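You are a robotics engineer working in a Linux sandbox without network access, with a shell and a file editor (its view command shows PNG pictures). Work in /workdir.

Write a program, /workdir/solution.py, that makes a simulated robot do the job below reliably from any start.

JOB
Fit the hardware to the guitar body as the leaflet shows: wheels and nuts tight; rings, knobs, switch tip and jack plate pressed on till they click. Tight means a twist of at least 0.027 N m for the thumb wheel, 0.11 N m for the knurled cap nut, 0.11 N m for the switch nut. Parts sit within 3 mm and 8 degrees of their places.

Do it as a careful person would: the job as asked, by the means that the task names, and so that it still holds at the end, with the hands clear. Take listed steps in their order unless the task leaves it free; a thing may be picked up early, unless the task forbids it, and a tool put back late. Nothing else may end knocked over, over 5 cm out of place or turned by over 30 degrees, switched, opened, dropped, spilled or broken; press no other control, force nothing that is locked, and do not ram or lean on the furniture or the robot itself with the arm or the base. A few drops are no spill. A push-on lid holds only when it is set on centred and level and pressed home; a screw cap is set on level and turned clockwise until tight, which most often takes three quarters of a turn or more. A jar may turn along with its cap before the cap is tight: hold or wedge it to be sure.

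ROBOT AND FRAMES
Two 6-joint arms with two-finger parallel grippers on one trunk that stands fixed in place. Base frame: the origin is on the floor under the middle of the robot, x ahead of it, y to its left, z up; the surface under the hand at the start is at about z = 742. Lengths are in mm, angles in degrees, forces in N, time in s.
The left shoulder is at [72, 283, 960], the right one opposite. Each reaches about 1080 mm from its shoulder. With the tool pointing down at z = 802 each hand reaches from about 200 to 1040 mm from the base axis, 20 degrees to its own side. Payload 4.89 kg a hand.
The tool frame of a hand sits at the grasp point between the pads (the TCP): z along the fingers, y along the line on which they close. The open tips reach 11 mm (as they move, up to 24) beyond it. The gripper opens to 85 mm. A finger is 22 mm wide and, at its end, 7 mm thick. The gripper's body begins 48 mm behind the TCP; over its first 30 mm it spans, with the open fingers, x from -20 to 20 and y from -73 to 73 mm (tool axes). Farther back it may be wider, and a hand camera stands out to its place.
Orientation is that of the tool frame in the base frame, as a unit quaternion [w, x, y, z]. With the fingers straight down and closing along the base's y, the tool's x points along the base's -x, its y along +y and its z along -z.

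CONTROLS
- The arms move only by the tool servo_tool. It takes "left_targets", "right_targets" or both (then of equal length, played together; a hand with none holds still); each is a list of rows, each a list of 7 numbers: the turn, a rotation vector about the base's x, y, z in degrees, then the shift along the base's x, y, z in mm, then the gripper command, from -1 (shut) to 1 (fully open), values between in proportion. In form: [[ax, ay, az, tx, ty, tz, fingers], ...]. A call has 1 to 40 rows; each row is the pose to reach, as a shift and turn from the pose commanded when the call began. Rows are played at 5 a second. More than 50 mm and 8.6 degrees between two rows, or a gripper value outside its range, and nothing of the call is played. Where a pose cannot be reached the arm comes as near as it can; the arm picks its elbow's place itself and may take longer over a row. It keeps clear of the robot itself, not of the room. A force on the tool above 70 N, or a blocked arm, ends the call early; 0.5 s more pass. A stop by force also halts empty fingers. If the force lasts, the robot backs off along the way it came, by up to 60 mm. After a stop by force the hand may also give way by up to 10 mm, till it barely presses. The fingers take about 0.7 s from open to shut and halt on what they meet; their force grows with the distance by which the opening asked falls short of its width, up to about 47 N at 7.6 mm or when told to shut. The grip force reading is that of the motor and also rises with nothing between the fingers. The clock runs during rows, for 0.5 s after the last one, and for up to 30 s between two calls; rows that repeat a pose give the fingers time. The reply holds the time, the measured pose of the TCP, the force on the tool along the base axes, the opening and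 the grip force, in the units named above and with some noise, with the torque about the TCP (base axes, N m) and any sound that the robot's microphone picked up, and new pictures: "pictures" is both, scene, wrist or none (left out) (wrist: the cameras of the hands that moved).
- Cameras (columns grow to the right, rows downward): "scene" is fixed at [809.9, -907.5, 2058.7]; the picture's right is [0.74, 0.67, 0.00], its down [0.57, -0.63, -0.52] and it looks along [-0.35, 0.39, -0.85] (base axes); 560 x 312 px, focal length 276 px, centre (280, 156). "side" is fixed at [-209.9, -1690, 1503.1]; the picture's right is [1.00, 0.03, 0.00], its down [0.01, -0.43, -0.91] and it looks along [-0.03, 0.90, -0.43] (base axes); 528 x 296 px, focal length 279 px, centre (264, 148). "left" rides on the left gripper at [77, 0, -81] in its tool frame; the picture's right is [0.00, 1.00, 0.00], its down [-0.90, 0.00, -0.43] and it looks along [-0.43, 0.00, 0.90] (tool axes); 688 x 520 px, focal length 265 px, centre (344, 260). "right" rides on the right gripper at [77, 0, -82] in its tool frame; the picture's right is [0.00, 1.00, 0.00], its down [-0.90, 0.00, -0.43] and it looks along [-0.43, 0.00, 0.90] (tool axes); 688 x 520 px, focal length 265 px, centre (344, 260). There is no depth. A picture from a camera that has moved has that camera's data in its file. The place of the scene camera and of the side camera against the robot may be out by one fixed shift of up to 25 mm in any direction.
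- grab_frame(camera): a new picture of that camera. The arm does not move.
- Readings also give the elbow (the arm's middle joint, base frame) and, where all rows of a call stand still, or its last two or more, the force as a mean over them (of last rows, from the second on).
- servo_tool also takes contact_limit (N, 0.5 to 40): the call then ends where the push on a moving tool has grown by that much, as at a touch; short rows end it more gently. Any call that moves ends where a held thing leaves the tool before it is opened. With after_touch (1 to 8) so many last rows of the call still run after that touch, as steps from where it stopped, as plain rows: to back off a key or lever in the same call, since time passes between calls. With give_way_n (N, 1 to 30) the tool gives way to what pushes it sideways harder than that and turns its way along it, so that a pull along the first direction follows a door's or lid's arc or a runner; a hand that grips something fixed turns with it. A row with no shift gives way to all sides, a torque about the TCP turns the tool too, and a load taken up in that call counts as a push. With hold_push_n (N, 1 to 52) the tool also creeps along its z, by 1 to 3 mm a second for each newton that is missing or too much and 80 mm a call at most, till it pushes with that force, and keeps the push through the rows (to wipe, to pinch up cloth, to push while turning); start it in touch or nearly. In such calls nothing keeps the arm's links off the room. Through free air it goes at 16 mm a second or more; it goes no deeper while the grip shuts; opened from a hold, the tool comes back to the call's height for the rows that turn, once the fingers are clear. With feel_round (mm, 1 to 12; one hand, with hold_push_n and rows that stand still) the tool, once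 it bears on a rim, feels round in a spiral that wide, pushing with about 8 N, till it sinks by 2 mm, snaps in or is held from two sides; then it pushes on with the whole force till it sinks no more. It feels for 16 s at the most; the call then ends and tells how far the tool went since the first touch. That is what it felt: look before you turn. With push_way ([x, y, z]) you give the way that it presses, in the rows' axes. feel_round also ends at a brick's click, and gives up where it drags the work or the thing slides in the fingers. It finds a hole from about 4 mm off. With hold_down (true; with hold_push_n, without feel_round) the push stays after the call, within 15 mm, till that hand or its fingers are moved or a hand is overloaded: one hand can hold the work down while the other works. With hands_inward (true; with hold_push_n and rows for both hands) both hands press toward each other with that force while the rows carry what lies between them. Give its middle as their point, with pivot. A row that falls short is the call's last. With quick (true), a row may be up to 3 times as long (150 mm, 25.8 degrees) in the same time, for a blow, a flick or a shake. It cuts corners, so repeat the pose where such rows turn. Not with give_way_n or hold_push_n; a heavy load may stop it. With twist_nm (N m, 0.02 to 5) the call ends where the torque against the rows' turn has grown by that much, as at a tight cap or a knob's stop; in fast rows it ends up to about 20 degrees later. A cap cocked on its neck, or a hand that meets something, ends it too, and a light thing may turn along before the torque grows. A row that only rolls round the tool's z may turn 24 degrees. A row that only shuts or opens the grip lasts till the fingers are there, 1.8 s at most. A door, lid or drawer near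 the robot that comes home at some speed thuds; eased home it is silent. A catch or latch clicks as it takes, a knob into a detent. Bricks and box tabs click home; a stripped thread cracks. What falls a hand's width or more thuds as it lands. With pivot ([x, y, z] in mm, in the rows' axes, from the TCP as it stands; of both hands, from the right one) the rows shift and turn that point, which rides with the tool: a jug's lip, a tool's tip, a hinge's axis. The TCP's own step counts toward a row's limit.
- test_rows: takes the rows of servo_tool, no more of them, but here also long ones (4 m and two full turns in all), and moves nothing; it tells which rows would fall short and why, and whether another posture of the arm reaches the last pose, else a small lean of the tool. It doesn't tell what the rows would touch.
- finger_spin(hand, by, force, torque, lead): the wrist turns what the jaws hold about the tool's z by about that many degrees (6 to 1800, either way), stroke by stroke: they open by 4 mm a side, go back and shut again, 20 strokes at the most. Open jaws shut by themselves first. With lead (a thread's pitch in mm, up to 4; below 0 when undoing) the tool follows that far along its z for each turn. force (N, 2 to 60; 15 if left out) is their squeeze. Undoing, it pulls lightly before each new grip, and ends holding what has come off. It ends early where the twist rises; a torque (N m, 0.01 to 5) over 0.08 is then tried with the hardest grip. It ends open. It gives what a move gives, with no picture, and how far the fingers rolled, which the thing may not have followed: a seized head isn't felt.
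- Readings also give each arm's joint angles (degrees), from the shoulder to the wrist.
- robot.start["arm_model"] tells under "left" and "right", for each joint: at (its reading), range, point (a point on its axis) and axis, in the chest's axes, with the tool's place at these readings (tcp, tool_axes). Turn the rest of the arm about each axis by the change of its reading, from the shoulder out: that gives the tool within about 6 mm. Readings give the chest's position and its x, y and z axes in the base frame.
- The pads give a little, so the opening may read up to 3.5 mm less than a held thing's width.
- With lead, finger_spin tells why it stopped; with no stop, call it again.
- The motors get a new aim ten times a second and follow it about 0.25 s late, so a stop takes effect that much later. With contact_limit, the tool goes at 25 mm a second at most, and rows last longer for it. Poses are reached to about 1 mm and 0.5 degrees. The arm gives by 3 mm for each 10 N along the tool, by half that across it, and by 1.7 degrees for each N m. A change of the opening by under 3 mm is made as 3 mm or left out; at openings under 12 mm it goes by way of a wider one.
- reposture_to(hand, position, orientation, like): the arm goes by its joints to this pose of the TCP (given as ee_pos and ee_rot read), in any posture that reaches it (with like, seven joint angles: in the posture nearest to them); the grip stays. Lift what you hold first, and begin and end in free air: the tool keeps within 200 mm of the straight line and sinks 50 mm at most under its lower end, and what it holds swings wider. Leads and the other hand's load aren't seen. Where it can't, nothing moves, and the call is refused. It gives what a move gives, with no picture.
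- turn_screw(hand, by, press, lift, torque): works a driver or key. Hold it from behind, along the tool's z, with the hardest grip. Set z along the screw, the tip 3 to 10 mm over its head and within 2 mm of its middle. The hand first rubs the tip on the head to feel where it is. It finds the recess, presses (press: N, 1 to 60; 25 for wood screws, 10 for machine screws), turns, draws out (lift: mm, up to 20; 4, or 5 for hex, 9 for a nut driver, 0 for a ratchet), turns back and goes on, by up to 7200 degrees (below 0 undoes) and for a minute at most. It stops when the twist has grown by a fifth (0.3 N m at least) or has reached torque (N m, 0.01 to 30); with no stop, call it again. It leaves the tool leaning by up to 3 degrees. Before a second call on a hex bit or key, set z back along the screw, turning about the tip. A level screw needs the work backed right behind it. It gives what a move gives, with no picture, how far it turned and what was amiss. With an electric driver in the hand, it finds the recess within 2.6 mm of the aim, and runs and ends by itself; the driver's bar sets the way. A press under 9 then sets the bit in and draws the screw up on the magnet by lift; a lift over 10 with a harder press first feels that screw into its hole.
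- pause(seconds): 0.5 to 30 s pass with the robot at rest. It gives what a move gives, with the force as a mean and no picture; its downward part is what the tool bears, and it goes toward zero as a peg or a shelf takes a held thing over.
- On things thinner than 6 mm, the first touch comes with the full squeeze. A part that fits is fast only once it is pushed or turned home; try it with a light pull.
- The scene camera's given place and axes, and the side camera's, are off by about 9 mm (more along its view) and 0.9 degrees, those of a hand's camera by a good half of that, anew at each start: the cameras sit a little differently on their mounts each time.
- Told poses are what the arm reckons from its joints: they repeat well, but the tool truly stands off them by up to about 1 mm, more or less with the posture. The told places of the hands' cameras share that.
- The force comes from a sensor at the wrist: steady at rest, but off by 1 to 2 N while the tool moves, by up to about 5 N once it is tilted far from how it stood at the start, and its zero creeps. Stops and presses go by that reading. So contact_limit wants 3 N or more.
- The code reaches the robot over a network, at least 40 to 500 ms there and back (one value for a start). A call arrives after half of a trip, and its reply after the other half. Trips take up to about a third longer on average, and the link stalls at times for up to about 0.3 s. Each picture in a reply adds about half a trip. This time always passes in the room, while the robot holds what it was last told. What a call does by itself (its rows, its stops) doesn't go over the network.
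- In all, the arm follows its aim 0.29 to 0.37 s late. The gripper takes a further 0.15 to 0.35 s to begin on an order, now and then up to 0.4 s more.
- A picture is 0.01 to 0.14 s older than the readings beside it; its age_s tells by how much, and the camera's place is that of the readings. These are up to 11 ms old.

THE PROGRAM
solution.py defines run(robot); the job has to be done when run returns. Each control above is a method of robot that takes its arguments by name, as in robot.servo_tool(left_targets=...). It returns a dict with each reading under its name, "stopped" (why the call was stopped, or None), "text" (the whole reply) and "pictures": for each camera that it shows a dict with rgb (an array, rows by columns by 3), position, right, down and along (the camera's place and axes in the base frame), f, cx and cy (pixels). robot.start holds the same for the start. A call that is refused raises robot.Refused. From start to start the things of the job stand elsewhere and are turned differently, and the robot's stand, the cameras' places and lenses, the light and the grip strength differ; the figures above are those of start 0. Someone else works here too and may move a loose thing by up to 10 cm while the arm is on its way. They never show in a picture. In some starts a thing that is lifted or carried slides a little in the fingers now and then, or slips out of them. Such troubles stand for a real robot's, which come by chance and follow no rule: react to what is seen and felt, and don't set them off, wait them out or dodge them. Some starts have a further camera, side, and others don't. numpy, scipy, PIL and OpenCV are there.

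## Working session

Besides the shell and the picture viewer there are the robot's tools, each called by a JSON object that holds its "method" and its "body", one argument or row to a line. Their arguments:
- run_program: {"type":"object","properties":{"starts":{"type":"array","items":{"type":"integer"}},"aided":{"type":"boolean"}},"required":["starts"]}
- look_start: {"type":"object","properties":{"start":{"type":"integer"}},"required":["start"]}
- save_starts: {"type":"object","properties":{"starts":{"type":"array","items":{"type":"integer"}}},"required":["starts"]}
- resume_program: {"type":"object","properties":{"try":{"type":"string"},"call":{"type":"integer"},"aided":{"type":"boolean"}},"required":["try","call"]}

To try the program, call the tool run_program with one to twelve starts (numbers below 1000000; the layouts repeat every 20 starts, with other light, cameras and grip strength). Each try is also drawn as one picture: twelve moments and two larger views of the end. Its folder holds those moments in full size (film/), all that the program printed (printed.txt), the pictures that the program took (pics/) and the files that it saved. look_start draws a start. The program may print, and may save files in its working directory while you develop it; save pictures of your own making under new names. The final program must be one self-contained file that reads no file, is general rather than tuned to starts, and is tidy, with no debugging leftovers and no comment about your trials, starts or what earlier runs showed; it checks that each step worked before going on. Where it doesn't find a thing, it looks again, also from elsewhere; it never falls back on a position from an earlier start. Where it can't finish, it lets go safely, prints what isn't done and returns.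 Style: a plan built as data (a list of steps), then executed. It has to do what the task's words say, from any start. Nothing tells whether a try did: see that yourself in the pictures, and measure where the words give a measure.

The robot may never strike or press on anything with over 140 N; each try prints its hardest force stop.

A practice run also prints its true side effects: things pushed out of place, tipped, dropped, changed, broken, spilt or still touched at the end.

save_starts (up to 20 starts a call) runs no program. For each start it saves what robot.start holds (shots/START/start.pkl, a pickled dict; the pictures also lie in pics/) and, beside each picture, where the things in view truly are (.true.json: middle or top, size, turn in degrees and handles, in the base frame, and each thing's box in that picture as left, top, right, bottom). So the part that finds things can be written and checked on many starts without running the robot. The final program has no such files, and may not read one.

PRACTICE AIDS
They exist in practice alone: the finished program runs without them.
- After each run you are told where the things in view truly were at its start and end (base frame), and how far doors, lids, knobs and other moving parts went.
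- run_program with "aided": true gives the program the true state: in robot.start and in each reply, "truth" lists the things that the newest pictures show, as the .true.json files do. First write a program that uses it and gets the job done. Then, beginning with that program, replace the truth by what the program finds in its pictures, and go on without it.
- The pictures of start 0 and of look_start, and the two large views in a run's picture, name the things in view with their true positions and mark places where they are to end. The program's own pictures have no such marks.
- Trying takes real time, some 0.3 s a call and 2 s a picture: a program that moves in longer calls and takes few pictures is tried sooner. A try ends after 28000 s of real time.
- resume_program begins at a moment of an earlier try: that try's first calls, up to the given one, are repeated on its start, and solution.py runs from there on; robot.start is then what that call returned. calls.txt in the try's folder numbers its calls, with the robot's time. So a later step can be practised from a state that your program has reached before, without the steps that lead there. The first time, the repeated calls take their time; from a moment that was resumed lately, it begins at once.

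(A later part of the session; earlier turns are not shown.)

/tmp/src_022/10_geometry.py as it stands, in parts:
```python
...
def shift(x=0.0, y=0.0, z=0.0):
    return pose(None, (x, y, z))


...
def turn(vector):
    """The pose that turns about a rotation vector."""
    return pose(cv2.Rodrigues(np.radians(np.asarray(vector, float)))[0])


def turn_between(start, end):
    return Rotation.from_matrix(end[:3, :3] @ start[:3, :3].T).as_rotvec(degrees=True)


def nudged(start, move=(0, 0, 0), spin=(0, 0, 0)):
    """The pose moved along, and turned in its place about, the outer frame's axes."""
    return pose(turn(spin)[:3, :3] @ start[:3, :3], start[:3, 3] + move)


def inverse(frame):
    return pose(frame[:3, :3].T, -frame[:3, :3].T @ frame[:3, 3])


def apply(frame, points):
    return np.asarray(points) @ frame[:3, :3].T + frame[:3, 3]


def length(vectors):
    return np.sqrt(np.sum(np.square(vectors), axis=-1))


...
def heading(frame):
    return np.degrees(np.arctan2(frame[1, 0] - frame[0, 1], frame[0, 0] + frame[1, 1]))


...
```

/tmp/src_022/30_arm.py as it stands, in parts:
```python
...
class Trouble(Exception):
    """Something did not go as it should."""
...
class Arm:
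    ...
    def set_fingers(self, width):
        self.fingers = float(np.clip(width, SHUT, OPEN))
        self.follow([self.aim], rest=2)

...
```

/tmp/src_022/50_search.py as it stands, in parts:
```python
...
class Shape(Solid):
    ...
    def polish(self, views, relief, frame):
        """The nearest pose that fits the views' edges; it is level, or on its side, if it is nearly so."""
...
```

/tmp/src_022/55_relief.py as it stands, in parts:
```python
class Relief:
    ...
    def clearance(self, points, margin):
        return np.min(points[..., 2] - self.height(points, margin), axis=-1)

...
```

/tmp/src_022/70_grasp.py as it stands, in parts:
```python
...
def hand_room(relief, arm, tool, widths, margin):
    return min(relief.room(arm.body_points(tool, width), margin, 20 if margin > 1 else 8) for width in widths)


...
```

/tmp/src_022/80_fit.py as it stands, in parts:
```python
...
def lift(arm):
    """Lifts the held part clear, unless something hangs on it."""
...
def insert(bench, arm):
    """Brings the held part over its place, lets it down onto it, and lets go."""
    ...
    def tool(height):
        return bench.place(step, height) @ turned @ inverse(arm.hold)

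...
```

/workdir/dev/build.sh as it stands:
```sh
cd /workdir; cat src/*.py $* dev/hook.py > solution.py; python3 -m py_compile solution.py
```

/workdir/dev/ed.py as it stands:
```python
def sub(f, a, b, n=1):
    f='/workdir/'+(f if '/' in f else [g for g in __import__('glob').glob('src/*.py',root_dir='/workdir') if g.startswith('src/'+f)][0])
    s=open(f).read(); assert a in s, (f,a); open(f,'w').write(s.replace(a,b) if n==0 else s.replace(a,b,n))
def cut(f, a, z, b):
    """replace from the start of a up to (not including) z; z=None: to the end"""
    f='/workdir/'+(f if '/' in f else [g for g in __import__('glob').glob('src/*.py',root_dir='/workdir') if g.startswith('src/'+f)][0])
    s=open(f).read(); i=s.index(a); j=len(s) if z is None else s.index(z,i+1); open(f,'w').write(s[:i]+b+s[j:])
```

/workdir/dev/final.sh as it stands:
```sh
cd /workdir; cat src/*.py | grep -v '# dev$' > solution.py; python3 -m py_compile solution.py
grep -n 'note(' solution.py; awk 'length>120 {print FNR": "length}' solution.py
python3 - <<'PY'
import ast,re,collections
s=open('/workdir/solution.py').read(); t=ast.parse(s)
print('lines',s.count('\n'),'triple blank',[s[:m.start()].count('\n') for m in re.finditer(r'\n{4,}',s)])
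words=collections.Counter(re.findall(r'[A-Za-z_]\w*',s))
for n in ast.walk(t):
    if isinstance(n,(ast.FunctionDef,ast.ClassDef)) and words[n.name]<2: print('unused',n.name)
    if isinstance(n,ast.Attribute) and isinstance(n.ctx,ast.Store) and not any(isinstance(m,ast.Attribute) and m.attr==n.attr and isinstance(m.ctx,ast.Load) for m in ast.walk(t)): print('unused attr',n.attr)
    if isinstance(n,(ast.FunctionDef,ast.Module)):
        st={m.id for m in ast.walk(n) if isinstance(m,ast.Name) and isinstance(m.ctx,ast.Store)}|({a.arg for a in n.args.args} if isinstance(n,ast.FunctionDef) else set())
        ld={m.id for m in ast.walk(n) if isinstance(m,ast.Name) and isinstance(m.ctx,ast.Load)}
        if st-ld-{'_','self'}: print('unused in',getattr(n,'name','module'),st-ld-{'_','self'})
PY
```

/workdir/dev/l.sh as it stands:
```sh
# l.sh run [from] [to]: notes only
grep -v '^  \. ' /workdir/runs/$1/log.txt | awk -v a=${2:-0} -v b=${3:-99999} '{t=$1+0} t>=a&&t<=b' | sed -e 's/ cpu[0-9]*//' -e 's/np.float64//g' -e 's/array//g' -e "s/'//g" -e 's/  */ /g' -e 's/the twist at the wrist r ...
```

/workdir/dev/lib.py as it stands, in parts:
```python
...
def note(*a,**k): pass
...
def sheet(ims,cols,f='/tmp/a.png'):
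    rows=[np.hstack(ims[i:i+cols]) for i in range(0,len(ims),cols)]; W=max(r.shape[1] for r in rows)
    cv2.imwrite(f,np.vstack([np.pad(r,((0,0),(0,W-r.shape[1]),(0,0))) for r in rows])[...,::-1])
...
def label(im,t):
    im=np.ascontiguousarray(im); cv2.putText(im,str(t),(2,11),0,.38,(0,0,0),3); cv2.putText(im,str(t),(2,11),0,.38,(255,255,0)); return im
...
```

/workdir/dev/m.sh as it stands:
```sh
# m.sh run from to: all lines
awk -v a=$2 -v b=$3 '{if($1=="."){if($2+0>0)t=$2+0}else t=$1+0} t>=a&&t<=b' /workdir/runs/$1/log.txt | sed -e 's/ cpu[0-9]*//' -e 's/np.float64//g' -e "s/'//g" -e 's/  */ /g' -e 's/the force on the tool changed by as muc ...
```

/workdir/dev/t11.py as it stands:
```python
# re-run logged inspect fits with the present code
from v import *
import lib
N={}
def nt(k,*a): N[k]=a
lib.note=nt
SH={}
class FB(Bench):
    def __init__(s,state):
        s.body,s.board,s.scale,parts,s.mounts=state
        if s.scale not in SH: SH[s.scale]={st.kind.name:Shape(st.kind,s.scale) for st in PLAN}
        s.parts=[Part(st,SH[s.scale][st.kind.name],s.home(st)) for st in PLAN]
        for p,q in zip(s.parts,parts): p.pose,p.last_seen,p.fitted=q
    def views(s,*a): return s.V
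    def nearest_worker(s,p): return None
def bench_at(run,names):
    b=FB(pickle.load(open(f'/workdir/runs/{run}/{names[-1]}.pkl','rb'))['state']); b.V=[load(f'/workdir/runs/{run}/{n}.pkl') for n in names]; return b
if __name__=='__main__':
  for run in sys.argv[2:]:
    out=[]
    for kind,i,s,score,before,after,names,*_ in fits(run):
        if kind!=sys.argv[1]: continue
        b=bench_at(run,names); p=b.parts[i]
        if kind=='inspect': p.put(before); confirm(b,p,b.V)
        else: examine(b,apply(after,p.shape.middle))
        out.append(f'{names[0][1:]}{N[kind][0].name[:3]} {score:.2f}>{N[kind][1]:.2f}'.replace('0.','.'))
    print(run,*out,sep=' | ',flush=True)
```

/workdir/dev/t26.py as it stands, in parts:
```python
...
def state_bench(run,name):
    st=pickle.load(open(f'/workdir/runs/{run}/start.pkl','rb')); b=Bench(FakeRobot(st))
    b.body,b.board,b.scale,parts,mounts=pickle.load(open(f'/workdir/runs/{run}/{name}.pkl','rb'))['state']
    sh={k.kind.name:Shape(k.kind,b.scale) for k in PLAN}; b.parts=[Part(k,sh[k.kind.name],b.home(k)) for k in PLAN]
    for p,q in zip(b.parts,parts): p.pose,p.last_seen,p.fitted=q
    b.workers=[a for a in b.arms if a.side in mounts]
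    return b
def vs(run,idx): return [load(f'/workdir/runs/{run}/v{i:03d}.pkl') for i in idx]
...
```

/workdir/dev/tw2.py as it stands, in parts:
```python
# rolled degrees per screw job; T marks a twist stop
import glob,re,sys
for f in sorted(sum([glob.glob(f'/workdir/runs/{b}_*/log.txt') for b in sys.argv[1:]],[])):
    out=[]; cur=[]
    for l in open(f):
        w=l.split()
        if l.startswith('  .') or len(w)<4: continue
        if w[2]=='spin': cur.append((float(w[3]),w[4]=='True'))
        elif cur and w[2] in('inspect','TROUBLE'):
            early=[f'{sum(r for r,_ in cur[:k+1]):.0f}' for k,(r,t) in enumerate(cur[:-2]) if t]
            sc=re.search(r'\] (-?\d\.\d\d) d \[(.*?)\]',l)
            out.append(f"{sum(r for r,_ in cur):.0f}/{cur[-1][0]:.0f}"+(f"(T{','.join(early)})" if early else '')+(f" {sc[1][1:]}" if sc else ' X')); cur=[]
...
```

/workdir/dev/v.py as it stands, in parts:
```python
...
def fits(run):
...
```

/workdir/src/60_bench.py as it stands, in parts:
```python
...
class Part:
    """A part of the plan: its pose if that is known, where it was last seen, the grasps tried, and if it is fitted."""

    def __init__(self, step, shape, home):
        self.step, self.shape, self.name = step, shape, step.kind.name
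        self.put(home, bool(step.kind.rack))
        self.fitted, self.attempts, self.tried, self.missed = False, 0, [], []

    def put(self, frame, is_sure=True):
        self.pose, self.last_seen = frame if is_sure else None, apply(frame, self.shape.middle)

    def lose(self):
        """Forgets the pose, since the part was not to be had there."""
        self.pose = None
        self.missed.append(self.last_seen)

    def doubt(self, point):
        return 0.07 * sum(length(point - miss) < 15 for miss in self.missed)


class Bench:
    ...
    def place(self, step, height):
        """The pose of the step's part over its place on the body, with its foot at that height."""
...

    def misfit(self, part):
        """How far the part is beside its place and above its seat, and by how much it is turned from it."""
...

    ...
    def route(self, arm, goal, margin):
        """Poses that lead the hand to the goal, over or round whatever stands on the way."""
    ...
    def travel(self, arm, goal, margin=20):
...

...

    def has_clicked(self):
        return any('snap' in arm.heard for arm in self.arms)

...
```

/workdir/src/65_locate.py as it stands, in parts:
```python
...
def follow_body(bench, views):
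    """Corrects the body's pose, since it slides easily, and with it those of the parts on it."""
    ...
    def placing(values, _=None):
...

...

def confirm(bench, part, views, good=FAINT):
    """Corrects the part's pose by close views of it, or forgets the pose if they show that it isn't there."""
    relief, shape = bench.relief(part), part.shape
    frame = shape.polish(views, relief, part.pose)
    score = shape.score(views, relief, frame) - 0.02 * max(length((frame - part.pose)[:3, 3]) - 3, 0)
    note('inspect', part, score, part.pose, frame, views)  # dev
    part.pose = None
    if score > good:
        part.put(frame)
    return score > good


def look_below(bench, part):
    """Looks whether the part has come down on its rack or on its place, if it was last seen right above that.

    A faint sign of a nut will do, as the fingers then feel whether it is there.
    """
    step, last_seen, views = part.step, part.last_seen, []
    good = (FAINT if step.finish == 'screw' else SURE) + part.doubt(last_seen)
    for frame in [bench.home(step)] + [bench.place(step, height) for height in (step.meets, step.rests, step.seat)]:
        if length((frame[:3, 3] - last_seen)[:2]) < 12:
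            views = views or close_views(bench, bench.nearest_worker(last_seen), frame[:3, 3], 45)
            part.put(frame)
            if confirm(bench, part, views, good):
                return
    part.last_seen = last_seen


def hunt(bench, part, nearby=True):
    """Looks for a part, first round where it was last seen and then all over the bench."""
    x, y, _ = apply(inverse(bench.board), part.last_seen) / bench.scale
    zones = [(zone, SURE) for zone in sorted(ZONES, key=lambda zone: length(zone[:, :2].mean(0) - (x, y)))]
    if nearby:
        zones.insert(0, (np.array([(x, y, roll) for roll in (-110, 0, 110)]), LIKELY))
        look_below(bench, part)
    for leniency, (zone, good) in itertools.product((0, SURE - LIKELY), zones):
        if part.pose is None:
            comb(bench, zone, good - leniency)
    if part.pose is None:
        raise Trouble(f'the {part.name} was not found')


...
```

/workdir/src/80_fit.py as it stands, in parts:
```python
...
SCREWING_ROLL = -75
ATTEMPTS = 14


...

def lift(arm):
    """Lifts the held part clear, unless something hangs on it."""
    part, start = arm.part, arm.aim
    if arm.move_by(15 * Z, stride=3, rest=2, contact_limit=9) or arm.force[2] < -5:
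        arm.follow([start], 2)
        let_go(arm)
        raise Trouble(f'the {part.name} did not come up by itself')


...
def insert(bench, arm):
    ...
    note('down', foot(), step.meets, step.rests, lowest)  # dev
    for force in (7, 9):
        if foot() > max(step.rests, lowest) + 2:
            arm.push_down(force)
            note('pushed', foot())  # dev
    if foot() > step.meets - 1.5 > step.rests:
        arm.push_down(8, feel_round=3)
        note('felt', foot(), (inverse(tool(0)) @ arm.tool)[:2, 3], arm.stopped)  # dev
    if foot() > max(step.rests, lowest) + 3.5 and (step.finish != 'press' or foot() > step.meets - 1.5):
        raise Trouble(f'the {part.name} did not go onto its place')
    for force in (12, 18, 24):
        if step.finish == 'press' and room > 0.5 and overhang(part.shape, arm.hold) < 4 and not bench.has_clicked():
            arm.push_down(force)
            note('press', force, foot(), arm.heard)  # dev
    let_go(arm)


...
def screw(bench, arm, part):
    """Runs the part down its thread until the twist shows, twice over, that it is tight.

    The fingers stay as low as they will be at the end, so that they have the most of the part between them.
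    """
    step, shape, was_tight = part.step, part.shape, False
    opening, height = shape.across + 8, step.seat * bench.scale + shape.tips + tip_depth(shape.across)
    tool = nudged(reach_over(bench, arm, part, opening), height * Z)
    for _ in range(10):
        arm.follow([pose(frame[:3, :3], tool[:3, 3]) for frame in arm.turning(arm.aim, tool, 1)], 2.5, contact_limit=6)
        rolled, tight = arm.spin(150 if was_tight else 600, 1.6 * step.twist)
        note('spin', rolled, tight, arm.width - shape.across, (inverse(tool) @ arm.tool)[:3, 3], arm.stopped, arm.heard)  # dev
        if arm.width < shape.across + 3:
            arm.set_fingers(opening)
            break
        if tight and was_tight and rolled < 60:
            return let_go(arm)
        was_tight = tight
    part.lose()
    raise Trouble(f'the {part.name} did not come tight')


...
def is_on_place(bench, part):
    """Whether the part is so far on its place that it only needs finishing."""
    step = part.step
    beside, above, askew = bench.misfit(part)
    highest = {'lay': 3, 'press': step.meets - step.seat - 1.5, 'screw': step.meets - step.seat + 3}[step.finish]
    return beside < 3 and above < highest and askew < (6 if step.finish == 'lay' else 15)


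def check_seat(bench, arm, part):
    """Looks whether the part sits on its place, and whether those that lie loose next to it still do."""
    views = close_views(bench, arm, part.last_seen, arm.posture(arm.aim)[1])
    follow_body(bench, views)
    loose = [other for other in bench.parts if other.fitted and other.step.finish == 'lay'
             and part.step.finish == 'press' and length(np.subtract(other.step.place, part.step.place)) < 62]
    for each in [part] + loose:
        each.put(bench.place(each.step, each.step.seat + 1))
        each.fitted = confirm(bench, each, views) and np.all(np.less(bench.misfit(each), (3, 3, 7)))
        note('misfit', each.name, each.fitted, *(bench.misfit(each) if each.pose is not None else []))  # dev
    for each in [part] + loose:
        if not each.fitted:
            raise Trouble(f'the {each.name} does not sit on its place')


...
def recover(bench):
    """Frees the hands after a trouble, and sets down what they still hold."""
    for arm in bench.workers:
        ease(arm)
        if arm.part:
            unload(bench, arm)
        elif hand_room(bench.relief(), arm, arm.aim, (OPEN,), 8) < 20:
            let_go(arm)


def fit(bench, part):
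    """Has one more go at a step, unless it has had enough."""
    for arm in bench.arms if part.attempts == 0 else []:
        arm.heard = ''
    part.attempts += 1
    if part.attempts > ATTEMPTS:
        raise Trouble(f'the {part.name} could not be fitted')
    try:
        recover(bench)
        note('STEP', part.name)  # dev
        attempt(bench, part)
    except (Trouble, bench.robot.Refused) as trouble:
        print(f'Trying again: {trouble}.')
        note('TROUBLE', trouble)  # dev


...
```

```bash
cd /workdir/dev; sh m.sh 023_start907 594 647 170 | grep '^ \. [0-9]' | cut -c4-150; echo; for r in 900 903 905 910 914 917; do sh l.sh 023_start$r | grep -A4 'took cap' | grep down | awk '{printf "%s ",$3}'; done; echo; echo 917; sh l.sh 023_start917 262 720 125 | grep -v -E 'others|STEP|leads'
```

```text
595.0 r [663.5 -369.5 850.7] [-0.1 0.1 66.7] F [-0.4 -0.3 0.2] M [0.08 0. 0.01] w 14.8 44.6 stopped in row 4 (right hand): TOUCH
597.4 r [663.5 -369.5 850.7] [-0.1 0.2 66.7] F [-1.6 0.2 7.2] M [-0.02 0.09 0.02] w 14.8 45.3 
599.9 r [663.5 -369.5 850.7] [-0.2 0.1 66.7] F [-2.4 -0.6 9.3] M [0.08 0.09 0.02] w 14.8 44.7 
601.1 r [663.5 -369.5 850.7] [-0.1 0.2 66.7] F [0. -0.2 0.5] M [0.04 -0.01 0.02] w 14.8 44.6 
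602.7 r [663.5 -369.5 850.7] [-0.1 0.2 66.7] F [0.3 -0.7 0.5] M [0.08 0.04 0.01] w 22.0 0.0 
604.4 r [663.4 -369.5 875. ] [-0.1 0.2 66.7] F [0. -0.3 0. ] M [0. 0. 0.01] w 22.0 0.1 
606.1 r [664.2 -369.6 875.2] [0. -0.2 81.7] F [0.1 -0.1 -0.5] M [-0.01 0.03 0.01] w 22.0 0.1 
607.8 r [664.2 -369.6 875.2] [0. -0.2 81.7] F [0.3 0. -0.6] M [-0.04 0.06 0.01] w 22.0 0.1 
611.6 r [663.7 -369.4 840. ] [0. -0.2 81.7] F [-0.3 -0.6 2.2] M [0.04 0. 0.02] w 22.0 0.5 
628.3 r [660.8 -370.5 840.2] [0.5 0. 70. ] F [0.3 -0.5 -0.1] M [0.04 0.05 0.01] w 23.7 0.0 fingers rolled: 61.0 strokes: 2 stopped: the twist at th
630.0 r [663.3 -368.9 840. ] [0.2 -0.1 81.7] F [-0.5 0.6 -1.3] M [-0.05 0.03 0.01] w 23.7 0.4 
646.2 r [659.3 -366.2 840. ] [0.7 0.3 5. ] F [0.1 -0.4 0.2] M [0.01 0.01 0. ] w 24.1 0.0 fingers rolled: 51.0 strokes: 2 stopped: the twist at the 

17.713 17.543 18.2 17.692 19.466 19.052 19.827 19.922 19.048 19.1 18.034 18.12 
917
270s body [ 0.04 -0.67 -0.18 0.01 -0.03 0.03] 0.773
270s hold thumb wheel [v048] 0.84 d [ 0.12 -0.86 -1.19] lean 0.7 [ 0.9 1.19 -0.62] 2.9
272s over [ 0.36 -0.38 -0.34]
274s TROUBLE the thumb wheel slipped out of the hand
289s inspect thumb wheel [v049, v050] -0.00 d [ 0.21 -0.92 -0.53] lean 0.0
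289s inspect thumb wheel [v049, v050] -0.01 d [ 0.93 -0.05 -1.94] lean 0.0
289s inspect thumb wheel [v049, v050] -0.00 d [-0.52 -0.02 -0.64] lean 0.0
322s examine thumb wheel [v054, v055, v056] 0.35 d [0. 0. 0.] lean 0.0
339s examine thumb wheel [v057, v058, v059] 0.26 d [0. 0. 0.] lean 0.0
358s examine thumb wheel [v060, v061, v062] 0.27 d [0. 0. 0.] lean 0.0
376s examine thumb wheel [v063, v064, v065] 0.51 d [0. 0. 0.] lean 0.0
393s inspect thumb wheel [v066, v067] 0.53 d [-0.05 0.13 0. ] lean 0.0
393s TROUBLE no hand can get at the thumb wheel
446s examine thumb wheel [v071, v072, v073] 0.36 d [0. 0. 0.] lean 0.0
463s examine thumb wheel [v074, v075, v076] 0.44 d [0. 0. 0.] lean 0.0
481s inspect thumb wheel [v077, v078] 0.54 d [ 0.25 0.07 -0.23] lean 0.0
481s TROUBLE no hand can get at the thumb wheel
534s examine thumb wheel [v082, v083, v084] 0.35 d [0. 0. 0.] lean 0.0
551s examine thumb wheel [v085, v086, v087] 0.35 d [0. 0. 0.] lean 0.0
568s examine thumb wheel [v088, v089, v090] 0.32 d [0. 0. 0.] lean 0.0
586s inspect thumb wheel [v091, v092] 0.53 d [ 0.03 0.09 -0.25] lean 0.0
586s TROUBLE no hand can get at the thumb wheel
638s examine thumb wheel [v096, v097, v098] 0.29 d [0. 0. 0.] lean 0.0
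655s examine thumb wheel [v099, v100, v101] 0.32 d [0. 0. 0.] lean 0.0
672s examine thumb wheel [v102, v103, v104] 0.38 d [0. 0. 0.] lean 0.0
684s inspect thumb wheel [v105, v106] 0.50 d [-0.12 0.03 0.22] lean 0.0
692s took thumb wheel 16.0 15.386 0.073 True [0.66 0.07 0.46] bite 4.495 lean 0 off 0
697s TROUBLE the thumb wheel did not come up by itself
704s inspect thumb wheel [v107, v108] 0.54 d [ 0.05 -0.37 -0.01] lean 0.0
711s took thumb wheel 16.0 15.232 0.58 True [-0.35 -0.26 -0.23] bite 4.495 lean 0 off 0
716s body [ 0.42 -1.14 0.01 0.01 -0. 0.37] 0.063
716s body [2.91 1.53 0.05 0.03 0.01 0.66] 0.772
716s hold thumb wheel [v109] 0.79 d [-0.12 -0.02 -0.38] lean 0.6 [ 0.13 0.37 -0.23] 0.7
```

```bash
cd /workdir/dev; echo 917; sh l.sh 023_start917 1640 1715 125 | grep -v -E 'others|STEP|leads'; echo 913; sh l.sh 023_start913 1585 1850 110 | grep -v -E 'others|STEP|leads| body '; echo 910; grep -B1 -i 'force' ../runs/023_start910/log.txt | cut -c1-220 | head -4
```

```text
917
1642s body [-0.09 -0.21 0.01 -0.02 -0.04 -0.02] 0.766
1642s inspect black pickup [v154, v155] 0.72 d [-0.1 0.13 -0.7 ] lean 0.0
1642s misfit black pickup True 0.161 0.258 0.682
1650s inspect white pickup [v156, v157] 0.98 d [ 0.29 -1.55 -0.25] lean 0.0
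1658s took white pickup 17.2 17.216 0.356 True [ 0.23 -0.38 -0.28] bite 7.174 lean 0 off 0
1666s body [ 0.38 0.08 -0.03 0. 0. 0.01] 0.654
1666s hold white pickup [v158] 0.83 d [ 0.87 -0.02 -2.69] lean 0.3 [-0.78 2.69 -0.46] 1.6
1668s over [-0.22 0.21 -0.23]
1671s down -12.228 0 -16 -17
1674s pushed -12.333
1676s pushed -12.439
1676s TROUBLE the white pickup did not go onto its place
1702s inspect white pickup [v159, v160] 0.97 d [ 0.01 -0.13 -3.62] lean 0.0
1710s took white pickup 17.2 17.216 0.714 True [ 0.06 -0.1 0.23] bite 7.174 lean 0 off 0
913
1585s TROUBLE the narrow ring slipped out of the hand
1618s examine narrow ring [v126, v127, v128] 0.68 d [0. 0. 0.] lean 0.0
1632s inspect narrow ring [v129, v130] 0.71 d [-0.01 0.05 0.27] lean 0.0
1656s slid narrow ring [ 9.5 17.2 -0.5] [10. 17.32 0. ] [-3.7 -1.3 5.4] None
1673s inspect narrow ring [v131, v132] 0.40 d [-0.31 -3.71 0.17] lean 0.0
1688s took narrow ring 29.7 29.923 55.262 False [-0.55 0.03 -0.3 ] bite 3.691 lean 0 off 42
1713s inspect narrow ring [v133, v134] 0.40 d [-0.02 -1.53 -1.14] lean 0.0
1721s took narrow ring 29.7 29.923 1.433 True [ 0.28 -0.14 0.36] bite 3.691 lean 0 off 0
1730s hold narrow ring [v135] 0.47 d [-0.53 -0.03 -1.86] lean 3.0 [0.4 1.87 3.06] 3.6
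1733s over [0.2 0.09 0.28]
1734s down 8.6 10 2 -1
1737s pushed 8.404
1740s pushed 8.406
1742s press 12 7.707 
1744s press 18 5.499 
1747s press 24 5.197 
1764s press top 12 [-0.34 -0.43 -9.04] 
1766s press top 22 [-0.73 -0.75 -8.24] 
1769s press top 32 [-1.87 -4.41 -6.35] 
1773s press top 42 [-1.96 -9.43 -2.87] 
1775s press top 52 [ -2.33 -10.05 -1.07] 
1782s TROUBLE the narrow ring did not click
1792s press top 12 [-0.68 -1.39 -8.4 ] 
1795s press top 22 [-0.87 -1.6 -8. ] 
1798s press top 32 [-1.39 -3.63 -6.31] 
1801s press top 42 [-1.39 -3.73 -6.21] 
1804s press top 52 [-2.47 -9.19 -1.13] 
1809s TROUBLE the narrow ring did not click
1820s press top 12 [-0.27 -0.54 -1.51] 
1822s press top 22 [ 0.03 -0.43 -0.11] snap
1836s inspect narrow ring [v139, v140] 0.67 d [-0.06 0.02 -0.45] lean 0.0
1836s misfit narrow ring True 0.062 0.55 0.153
1836s inspect black pickup [v139, v140] 0.53 d [-0.26 0.49 -1.68] lean 0.0
1836s misfit black pickup True 0.548 -0.686 0.153
1836s inspect white pickup [v139, v140] 0.64 d [ 0.05 0.22 -0.4 ] lean 0.0
1836s misfit white pickup True 0.227 0.593 0.461
1850s inspect jack plate [v141, v142] 0.67 d [-0.04 0.03 -0.49] lean 0.0
910
214s cpu41 over [-0.14 -0.25  0.24]
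  . 217.8 l [665.7 102.  823. ] [ 0.3 -0.2  0.5] F [0.3 0.8 0.8] M [-0.12 -0.02  0.01] w 16.8 50.9 stopped in row 12 (left hand): the force on the tool changed by as much as was asked; the commanded pose now lies on the 
--
261s cpu42 over [-0.49  0.04  0.18]
```

```bash
cd /workdir/dev; python3 v.py 023_start917 66 77 91 105 107; python3 - <<'EOF'
from v import *
for kind,i,s,score,before,after,names,body,board in fits('023_start917'):
    if 'v054'<=names[0]<='v107' and score>.36: print(names[0],round(score,2),(apply(inverse(body),after[:3,3])/s).round(1))
EOF
sh m.sh 023_start917 684 712 170 | grep '^ \. [0-9]' | cut -c4-120; grep -h -B1 '70 N' ../runs/023_start910/log.txt | cut -c1-200
```

```text
v063 0.51 [-121.9  106.8   -3.4]
v066 0.53 [-121.9  106.9   -3.4]
v071 0.36 [ 5.  53.   4.8]
v074 0.44 [-121.9  106.8   -3.5]
v077 0.54 [-121.6  106.9   -3.7]
v091 0.53 [-121.8  106.9   -3.5]
v102 0.38 [ 5.  53.1  4.7]
v105 0.5 [ 4.8 53.1  4.9]
v107 0.54 [ 4.9 53.   5. ]
684.3 l [718.5 24.2 861.5] [0.1 0. -22.5] F [-0.2 0.5 -0.4] M [-0.09 -0.04 -0.02] w 85.2 0.1 
686.1 l [718.6 24.1 853.6] [0.1 0.1 -16.4] F [0.4 0. -0.2] M [-0.01 0.02 0. ] w 29.2 0.1 
689.6 l [718.9 23.6 824.3] [0.1 0. -16.4] F [0. -0.2 0. ] M [0.03 -0.01 0.01] w 29.2 0.2 
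691.5 l [719. 23.8 824.4] [0.2 0. -16.4] F [0.4 0.7 -0.2] M [0.04 -0.02 -0.01] w 16.0 53.2 
692.9 l [718.9 23.8 824.4] [0.1 0. -16.4] F [-0.2 0.9 0. ] M [-0.14 0.02 -0.01] w 16.0 53.6 stopped in row 4 (left ha
693.9 l [718.9 23.9 824.4] [0.1 -0.1 -16.9] F [2.8 0.4 -0.4] M [-0.12 -0.03 0. ] w 16.0 53.9 
695.6 l [717.8 23.8 824.5] [0.1 -0.1 -16.9] F [0. 0.4 0. ] M [-0.07 -0.01 -0.01] w 23.6 0.0 
697.2 l [717.6 23.7 849.3] [0.1 -0.1 -16.9] F [0.6 0.8 -1.1] M [-0.14 0.08 -0.03] w 23.6 0.0 
699.9 l [717.8 24. 862.3] [-0.2 -0.2 36.5] F [0.4 -0.5 -0.7] M [0.07 0.04 -0.01] w 85.2 0.1 
703.7 l [717.8 24. 862. ] [0. 0.1 -53.2] F [0.3 1.3 -1. ] M [-0.19 0.06 0. ] w 85.2 0.1 
705.6 l [718. 24.3 853. ] [0.1 0.1 -55.5] F [0.2 0.7 -0.2] M [-0.1 0.03 0.01] w 29.6 0.1 
709.1 l [718.4 24.2 823.7] [0.1 0.2 -55.5] F [0.4 0.4 -0.1] M [-0.08 0.06 0.01] w 29.6 0.2 
711.0 l [718.4 24.2 823.8] [0.1 0.2 -55.9] F [0.8 0.4 0.6] M [-0.06 0.1 -0.01] w 16.0 53.5 
543s cpu45 pushed 8.09
  . 544.4 l [665.4  64.1 827. ] [0.5 0.5 0.6] F [-0.8  2.9 -1.4] M [-0.01  0.03 -0.02] w 11.1 50.2 stopped in row 2 (left hand): the force on the tool passed its limit at 70 N (the readings are from a
```

View /tmp/a.png

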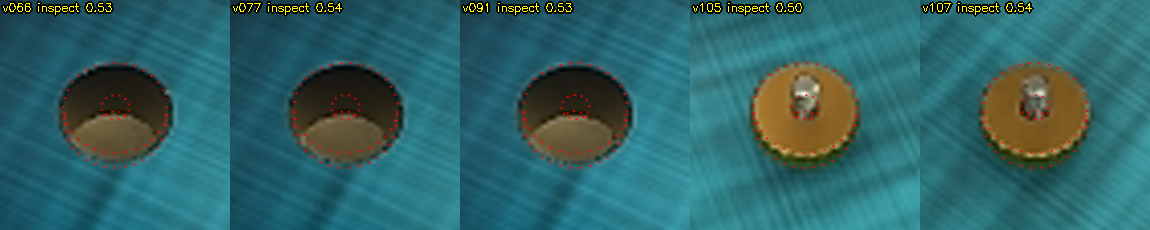

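```bash
cd /workdir/dev; sh m.sh 023_start917 270 289 260 | grep '^ \. [0-9]' | cut -c4-190; sh m.sh 023_start910 536 546 250 | grep '^ \. [0-9]' | cut -c4-130;  cat > t29.py <<'EOF'
from t26 import *
import lib
lib.note=lambda k,*a: k=='body' and print('    support',round(a[1],2),end='')
run='023_start917'; B=state_bench(run,'v048').body; ims=[]
for i in (48,49,50,51):
    b=state_bench(run,f'v{i:03d}'); V=vs(run,[i])
    try: follow_body(b,V); print(' ',i,(inverse(B)@b.body)[:3,3],heading(inverse(B)@b.body).round(2))
    except Exception as e: print(' ',i,e)
    ims.append(label(cv2.resize(V[0].rgb,(344,260)),i))
sheet(ims,4)
EOF
python3 t29.py
```

```text
271.5 r [753.1 61.8 839.7] [-0.4 0.3 97.9] F [-0.3 -0.2 0. ] M [0.01 -0.05 0.02] w 15.2 53.9 
274.0 r [752.3 61.8 828.7] [-0.4 0.1 97.9] F [-3.4 -1.2 0.5] M [0.06 0.06 0.05] w 3.6 50.2 stopped in row 9 (right hand): TOUCH
276.2 r [683.5 -80.2 880.9] [-0.6 0.4 75.7] F [0.2 -0.5 -0.3] M [0.06 0.04 0. ] w 0.0 44.0 stopped in row 7 (right hand): the held thing left the tool; the commanded pose is now the measu
281.0 l [753. 60.3 870.3] [0.2 0.1 27.1] F [0.7 1.7 -0.7] M [-0.26 0.08 -0.01] w 85.2 0.0 
285.2 r [449.4 -559.7 1055. ] [0.1 -0.2 0. ] F [0. 0. -0.5] M [-0.01 0. -0.01] w 0.0 43.3 
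288.7 l [753.7 60.6 870.5] [0.1 0.1 -62.5] F [-0.3 0.2 -0.9] M [-0.05 -0.05 -0.04] w 85.2 0.1 
537.7 l [666.7 62.5 844.5] [-0.2 -0.3 0.3] F [0. 0.2 -0.4] M [-0.03 0.01 -0.01] w 11.1 50.9 
539.6 l [666.4 62.6 838. ] [-0.2 0.1 0.3] F [0.4 0.5 -0.3] M [-0.08 0.06 0.01] w 11.1 50.0 
541.1 l [666.4 62.4 834.8] [-0.2 0.2 0.3] F [-0.8 0.8 -0.3] M [-0.04 0.08 0.02] w 11.1 50.7 stopped in row 5 (left hand): TOUCH
543.4 l [666.3 62.8 827.2] [0. 0.1 0.2] F [-1.1 2.1 6.5] M [0.01 -0.03 0.03] w 11.1 50.6 
544.4 l [665.4 64.1 827. ] [0.5 0.5 0.6] F [-0.8 2.9 -1.4] M [-0.01 0.03 -0.02] w 11.1 50.2 stopped in row 2 (left hand): the f
545.9 l [665.7 63.2 826.8] [-0.1 0.3 0.6] F [0.3 0.7 0. ] M [-0.11 0.06 0. ] w 18.0 0.2 
    support 0.77  48 [ 0.1  -0.66 -0.18] 0.03
    support 0.06    support 0.77  49 [-24.75 -42.84   0.02] 3.67
    support 0.08    support 0.69  50 [-24.43 -42.41   0.05] 3.77
    support 0.1    support 0.77  51 [-24.74 -43.03   0.03] 3.67
```

```bash
cd /workdir; python3 - <<'EOF'
import sys; sys.path.insert(0,'dev')
from ed import *
sub('80','''        elif hand_room(bench.relief(), arm, arm.aim, (OPEN,), 8) < 20:''','''        elif arm.fingers == SHUT or hand_room(bench.relief(), arm, arm.aim, (arm.width, OPEN), 8) < 20:''')
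sub('80','''ATTEMPTS = 14
''','''COARSEST_PITCH = 2
ATTEMPTS = 14
''')
sub('80','''        if arm.width < shape.across + 3:
            arm.set_fingers(opening)
            break
        if tight and was_tight and rolled < 60:''','''        part.rolled += rolled
        if arm.width < shape.across + 3:
            arm.set_fingers(opening)
            break
        if tight and part.rolled < 360 * (step.rests - step.seat) / COARSEST_PITCH:
            raise Trouble(f'the {part.name} went stiff before it could be down')
        if tight and was_tight and rolled < 40:''')
sub('60','''    """A part of the plan: its pose if that is known, where it was last seen, the grasps tried, and if it is fitted."""''','''    """A part of the plan: its pose if that is known, where it was last seen, and what has been done with it."""''')
sub('60','''        self.fitted, self.attempts, self.tried, self.missed = False, 0, [], []''','''        self.fitted, self.attempts, self.rolled, self.tried, self.missed = False, 0, 0, [], []''')
cut('65','def confirm','def look_below','''def confirm(bench, part, views, good=FAINT, guesses=()):
    """Corrects the part's pose by close views of it, or forgets the pose if they show that it isn't there.

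    Any further guesses at the pose are tried too.
    """
    def tested(guess):
        frame = shape.polish(views, relief, guess)
        return shape.score(views, relief, frame) - 0.02 * max(length((frame - guess)[:3, 3]) - 3, 0), frame

    relief, shape = bench.relief(part), part.shape
    score, frame = max(map(tested, [part.pose, *guesses]), key=lambda test: test[0])
    note('inspect', part, score, part.pose, frame, views)  # dev
    part.pose = None
    if score > good:
        part.put(frame)
    return score > good


''')
sub('65','''        zones.insert(0, (np.array([(x, y, roll) for roll in (-110, 0, 110)]), LIKELY))
''','''        zones.insert(0, (np.array([(x, y, roll) for roll in (-110, 0, 110)]), LIKELY))
        middle = apply(bench.body, (-30, 40, 0))
        follow_body(bench, bench.views(bench.nearest_worker(part.last_seen), middle, [(140, -45)]))
''')
sub('80','''        each.put(bench.place(each.step, each.step.seat + 1))
        each.fitted = confirm(bench, each, views) and''','''        seated, *proud = (bench.place(each.step, foot) for foot in np.arange(each.step.seat + 1, each.step.rests + 3, 4))
        each.put(seated)
        each.fitted = confirm(bench, each, views, guesses=proud) and''')
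EOF
cd dev; cat > t30.py <<'EOF'
# seat checks: does a prouder guess ever win?
from t11 import *
import os
res={}
for run in sorted(os.path.basename(r) for b in ('020','022','023') for r in glob.glob(f'/workdir/runs/{b}_*'))[int(sys.argv[1])::2]:
    for kind,i,s,score,before,after,names,body,board in fits(run):
        st=PLAN[i]; H=np.arange(st.seat+1,st.rests+3,4)
        if kind!='inspect' or len(H)<2 or abs((inverse(body)@before)[2,3]/s-st.seat-1)>1e-3: continue
        if not os.path.exists(f'/workdir/runs/{run}/{names[-1]}.pkl'): continue
        b=bench_at(run,names); b.body=body; p=b.parts[i]; out=[]
        for h in H:
            p.put(b.place(st,h)); confirm(b,p,b.V,-9); out.append((N['inspect'][1],np.all(np.less(b.misfit(p),(3,3,7)))))
        ok=max([x for x,g in out if g],default=-1); bad=max([x for x,g in out if not g],default=-1)
        res.setdefault(p.name,[]).append((round(float(ok-bad),2),run[9:]+names[0]))
for k,v in res.items(): print(k,len(v),sorted(v)[:4])
EOF
(python3 t30.py 0 > /tmp/o1.txt 2>&1 &  python3 t30.py 1 > /tmp/o2.txt 2>&1; wait); cat /tmp/o1.txt /tmp/o2.txt | tr -d "'"; python3 - <<'EOF'
import glob,numpy as np
D={}
for f in glob.glob('/workdir/runs/02[023]_*/log.txt'):
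    name=None; last=None
    for l in open(f):
        w=l.split()
        if l.startswith('  .') or len(w)<4: continue
        if w[2]=='STEP': name=' '.join(w[3:])
        if w[2] in('down','pushed','felt'):
            last=float(w[3])
            if w[2]=='down': lim=max(float(w[5]),float(w[6])); meets=float(w[4])
        elif last is not None: D.setdefault((name,meets),[]).append(round(last-lim,1)); last=None
for k,v in D.items(): print(k,len(v),min(v),np.median(v).round(1),sorted(v)[-4:])
EOF
```

```text
thumb wheel 36 [(1.48, 804v050), (1.48, 914v056), (1.5, 903v050), (1.51, 700v050)]
cap nut 36 [(0.12, 812v073), (0.13, 700v067), (0.15, 717v089), (0.2, 816v078)]
jack plate 18 [(1.56, 717v135), (1.57, 700v111), (1.58, 706v120), (1.59, 814v128)]
switch nut 18 [(0.0, 717v146), (0.02, 709v132), (0.02, 819v137), (0.02, 900v123)]
switch tip 18 [(1.46, 709v137), (1.48, 903v139), (1.48, 911v135), (1.49, 700v127)]
thumb wheel 36 [(1.48, 701v056), (1.5, 705v054), (1.5, 808v050), (1.5, 833v050)]
cap nut 36 [(-0.24, 907v060), (0.09, 803v075), (0.11, 714v073), (0.13, 719v090)]
jack plate 17 [(1.54, 710v127), (1.54, 813v127), (1.55, 714v151), (1.58, 701v128)]
switch nut 17 [(0.03, 707v116), (0.04, 808v123), (0.05, 710v138), (0.05, 719v148)]
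switch tip 17 [(1.44, 803v163), (1.47, 808v128), (1.48, 714v167), (1.5, 710v143)]
('tailpiece', 18.0) 36 -1.3 0.4 [1.1, 1.2, 1.8, 1.9]
('thumb wheel', 16.6) 72 -0.9 0.1 [0.9, 1.1, 1.1, 2.4]
('bridge', 16.6) 36 -0.1 1.2 [1.7, 1.8, 1.8, 2.7]
('cap nut', 18.0) 72 -1.0 0.7 [2.7, 2.8, 2.9, 3.1]
('silver pickup', 0.0) 36 -0.5 0.2 [0.8, 0.8, 0.8, 1.2]
('black pickup', 0.0) 37 -0.7 0.8 [1.6, 1.6, 1.6, 1.8]
('white pickup', 0.0) 36 0.4 1.4 [1.9, 2.2, 2.5, 3.6]
('wide ring', 10.0) 34 -3.6 -0.1 [0.2, 0.3, 0.4, 0.6]
('narrow ring', 10.0) 69 -1.0 -0.4 [-0.0, 0.1, 0.2, 6.4]
('jack plate', 0.0) 35 -2.6 -1.1 [-0.3, -0.3, -0.2, 0.0]
('switch washer', 22.2) 35 -0.5 0.0 [0.3, 0.3, 0.3, 0.4]
('switch nut', 22.2) 35 -1.4 -0.1 [1.0, 1.1, 1.5, 1.8]
('switch tip', 22.2) 35 -4.5 -0.6 [0.4, 0.4, 0.5, 0.6]
('cream knob', 14.1) 70 -0.6 0.4 [1.3, 1.3, 1.5, 1.9]
('black knob', 14.1) 70 -0.6 0.0 [0.7, 0.8, 0.8, 0.9]
```

```bash
cd /workdir; python3 - <<'EOF'
import sys; sys.path.insert(0,'dev')
from ed import *
cut('65','def confirm','def look_below','''def confirm(bench, part, views, good=FAINT, rivals=()):
    """Corrects the part's pose by close views of it, or forgets the pose if they show that it isn't there.

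    A rival guess at the pose wins only if it fits clearly better.
    """
    def tested(guess, handicap):
        frame = shape.polish(views, relief, guess)
        return shape.score(views, relief, frame) - handicap - 0.02 * max(length((frame - guess)[:3, 3]) - 3, 0), frame

    relief, shape = bench.relief(part), part.shape
    score, frame = max([tested(part.pose, 0)] + [tested(rival, 0.1) for rival in rivals], key=lambda test: test[0])
    note('inspect', part, score, part.pose, frame, views)  # dev
    part.pose = None
    if score > good:
        part.put(frame)
    return score > good


''')
sub('80','''        seated, *proud = (bench.place(each.step, foot) for foot in np.arange(each.step.seat + 1, each.step.rests + 3, 4))
''','''        step = each.step
        seated, *proud = (bench.place(step, foot) for foot in np.arange(step.seat + 1, step.rests + 3, 4))
''')
sub('80','guesses=proud','rivals=proud')
sub('80','max(step.rests, lowest) + 3.5','max(step.rests, lowest) + 5')
sub('80',"'screw': step.meets - step.seat + 3}","'screw': step.meets - step.seat + 5}")
EOF
cd dev; cat > t29.py <<'EOF'
from t26 import *
run='023_start914'
for name,i,pos,rv in (('v097',7,(802.1,240.8,795.7),(0.3,0.1,-6.9)),):
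    b=state_bench(run,name); p=b.parts[i]; arm=b.arms[1]
    F=[f[5] for f in fits(run) if name in f[6]][0]
    T=shift(*pos)@turn(np.array(rv))@FINGERS_DOWN
    arm.part,arm.hold=p,inverse(T)@F; p.pose=None; arm.width=p.shape.across; arm.fingers=0; arm.aim=nudged(T,15*Z)
    R=b.relief(); turned=placing(b,R,arm,p,arm.hold); goal=b.place(p.step,9)@turned@inverse(arm.hold)
    path=[arm.aim]+b.route(arm,goal,8); load=apply(arm.hold,p.shape.hull)
    print(name,apply(inverse(b.board),arm.aim[:3,3]).round())
    for a,c in zip(path,path[1:]):
        cl=min(R.clearance(apply(nudged(a,(c-a)[:3,3]*t,turn_between(a,c)*t),load),0) for t in np.linspace(0,1,11))
        print(*apply(inverse(b.board),c[:3,3]).round().astype(int),round(cl),end=' | ')
import lib
lib.note=lambda k,*a: k=='body' and print('    support',round(a[1],2),end='')
B=state_bench(run,'v096').body; print()
for i in (93,94,95,96,97,98):
    b=state_bench(run,f'v{i:03d}'); V=vs(run,[i])
    try: follow_body(b,V); print(' ',i,(inverse(B)@b.body)[:3,3],heading(inverse(B)@b.body).round(2))
    except Exception as e: print(' ',i,e)
EOF
python3 t29.py 2>/dev/null; sh m.sh 023_start914 1280 1312 170 | grep -E '^ \. [0-9]|took' | cut -c1-110
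```

```text
v097 [ 41. 277.  58.]
38 260 60 16 | 36 243 62 18 | 33 226 64 20 | 31 208 90 22 | 28 191 92 48 | 26 174 113 14 | 23 157 116 29 | 21 139 118 17 | 18 122 118 10 | 16 105 118 10 | 13 88 113 10 | 11 70 113 10 | 8 53 109 15 | 6 36 104 10 | 3 19 104 10 | 1 2 104 10 | -2 -16 94 10 | -2 -16 94 10 | -2 -16 93 9 | 
    support 0.19    support 0.2  93 the guitar body is not where it was
    support 0.83  94 [ 1.13 -5.49  0.1 ] -0.56
    support 0.79  95 [-0.66 -5.72  0.08] -1.1
    support 0.26    support 0.59  96 [ 1.1  -6.18 -0.02] -0.7
    support 0.81  97 [ 1.08 -5.2   0.06] -0.57
    support 0.6  98 [-0.82 -5.86 -0.14] -0.89
 . 1282.0 l [801.9 246.7 892.7] [-0.2 -0.2 -2.7] F [-0.2 0.1 0.3] M [-0.03 -0.04 0.01] w 85.2 0.1 
 . 1286.0 l [802.1 246.7 892.8] [-0.1 -0.3 -113. ] F [0.5 -0.2 0.6] M [0.02 0.06 0.01] w 85.2 0.0 
 . 1294.7 l [801.9 242.6 847.7] [0.2 0.1 44. ] F [-0.4 -0.4 0.5] M [0.04 -0.06 0.01] w 85.2 0.1 
 . 1297.4 l [802. 240.7 829.6] [0.1 0. 106.4] F [0.3 0.1 1. ] M [-0.03 0.04 0.02] w 85.2 0.1 
 . 1301.5 l [801.9 241.5 829.9] [-0.1 -0.2 -3.3] F [0. 0. 0.4] M [-0.01 0.01 0.02] w 85.2 0.0 
 . 1305.6 l [801.7 241.4 830.2] [-0. -0.1 -113.5] F [-0.3 0.3 0.6] M [-0.05 -0.05 0.02] w 85.2 0.0 
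```

```bash
cd /workdir/dev; sh l.sh 023_start914 1190 1296 130 | grep -v others; sh m.sh 023_start914 1232 1279 170 | grep -E '^ \. [0-9]' | cut -c4-105
```

```text
1202s STEP black pickup
1212s leads [((0.71), black pickup, ([ 81., 259., 10.])), ((0.64), black pickup, ([ 81., 264., 9.])), ((0.53), black pickup, ([ 81
1232s examine black pickup [v085, v086, v087] 0.83 d [0. 0. 0.] lean 90.0
1244s inspect black pickup [v088, v089] 0.76 d [-0.07 -0.3 -0.39] lean 90.0
1254s took black pickup 69.6 69.322 59.299 False [-0.1 0.31 0.06] bite 5.292 lean 30 off 0
1269s STEP black pickup
1286s leads [((0.75), black pickup, ([ 40., 278., 12.])), ((0.65), black pickup, ([ 41., 278., 15.])), ((0.42), black pickup, ([ 3
1232.5 l [841.4 219.3 827.5] [-0.1 -0.1 -114.7] F [0.1 -0.4 0.7] M [0.04 0.02 0. ] w 84.8 0.1 
1240.8 l [840.9 243.9 821.5] [0. -0.2 -13.1] F [0.1 -0.5 0.4] M [0.08 0. 0.02] w 84.8 0.2 
1244.4 l [841.3 219.2 821.2] [0.1 -0.1 -104.7] F [0.1 0. 0.4] M [0. 0.03 0.01] w 84.8 0.0 
1249.0 l [845.1 241. 800.5] [-26.6 -20.3 -92.3] F [0.7 0.6 1.9] M [0.06 0.07 -0.03] w 84.8 0.1 
1252.6 l [842.5 226.6 774.5] [-26.6 -20.3 -92.4] F [-0.2 0.8 1.3] M [0.01 -0.03 0.04] w 84.8 0.0 
1254.5 l [843. 226.3 775.3] [-26.5 -20.3 -92.4] F [-1.2 1.4 4.6] M [-0.07 -0.09 0.05] w 69.6 51.6 
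1255.6 l [842.8 226.4 776.2] [-26.5 -20.3 -92.4] F [0. 1.5 0.7] M [-0.08 0. 0.04] w 69.6 51.4 
1258.0 l [842.7 226. 790.7] [-26.5 -20.3 -92.4] F [0.5 1.2 -0.1] M [-0.1 0.08 -0.02] w 69.6 51.7 
1259.7 l [800.3 231.2 800.2] [-26.9 -20. -92.2] F [0.5 1.2 0.5] M [-0.06 0.04 -0.01] w 69.6 51.5 
1263.0 l [800.7 231.9 789.9] [44.7 41.3 -86. ] F [2.1 2.2 -1.5] M [0.02 0.01 0.23] w 69.6 51.8 
1263.8 l [800.4 232. 789.9] [44.5 41.4 -85.9] F [-0.5 0.5 -1.7] M [0.09 -0.06 -0.04] w 69.6 51.4 stopp
1264.7 l [800.8 231.9 791.2] [44.7 41.8 -86. ] F [-1.7 2.2 -1.6] M [0.06 -0.09 -0.23] w 69.6 51.8 
1266.2 l [800.4 231.8 791.2] [44.8 41.8 -85.9] F [1.1 2.7 -1.4] M [0.07 -0.02 0.13] w 77.2 0.1 
1267.7 l [799. 210.6 805.9] [44.8 41.7 -86. ] F [-0.3 0.6 -1.6] M [0.12 -0.07 -0.04] w 77.2 0.0 
1269.2 l [797.6 190.1 820.1] [44.8 41.7 -86.1] F [-1.3 -0.2 -1.9] M [0.21 -0.14 -0.13] w 77.2 0.1 
1275.3 l [801.6 234.4 877.7] [10.1 -7.5 63. ] F [-0.3 -0.5 -0.2] M [0.05 -0.06 -0.01] w 85.2 0.0 
1277.8 l [802. 246.8 892.8] [-0.3 0. 107. ] F [0. -0.3 0.5] M [0.03 -0.01 0. ] w 85.2 0.1 
```

```bash
cd /workdir; python3 - <<'EOF'
import sys; sys.path.insert(0,'dev')
from ed import *
sub('65',"bench.views(bench.nearest_worker(part.last_seen), middle, [(140, -45)])","bench.views(bench.nearest_worker(middle), middle, [(140, -45)])")
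sub('65','''    """Looks for a part, first round where it was last seen and then all over the bench."""''','''    """Looks for a part, first round where it was last seen and then all over the bench.

    Whatever made the part go astray may have shifted the body too.
    """''')
sub('80','''    for arm in bench.arms if part.attempts == 0 else []:
        arm.heard = ''
''','')
sub('80','''    lift(arm)
    bench.travel(arm, tool(step.meets + 9), 8)''','''    lift(arm)
    bench.listen_anew()
    bench.travel(arm, tool(step.meets + 9), 8)''')
sub('60','''    def has_clicked(self):''','''    def listen_anew(self):
        for arm in self.arms:
            arm.heard = ''

    def has_clicked(self):''')
EOF
sh dev/final.sh; sh dev/build.sh; rm -f runs/023_start907/v[3-9]??.pkl runs/023_start907/v????.pkl
```

```text
lines 1848 triple blank []
unused in module {'WRIST_JOINTS'}
unused in lay {'arm', 'bench', 'part'}
```

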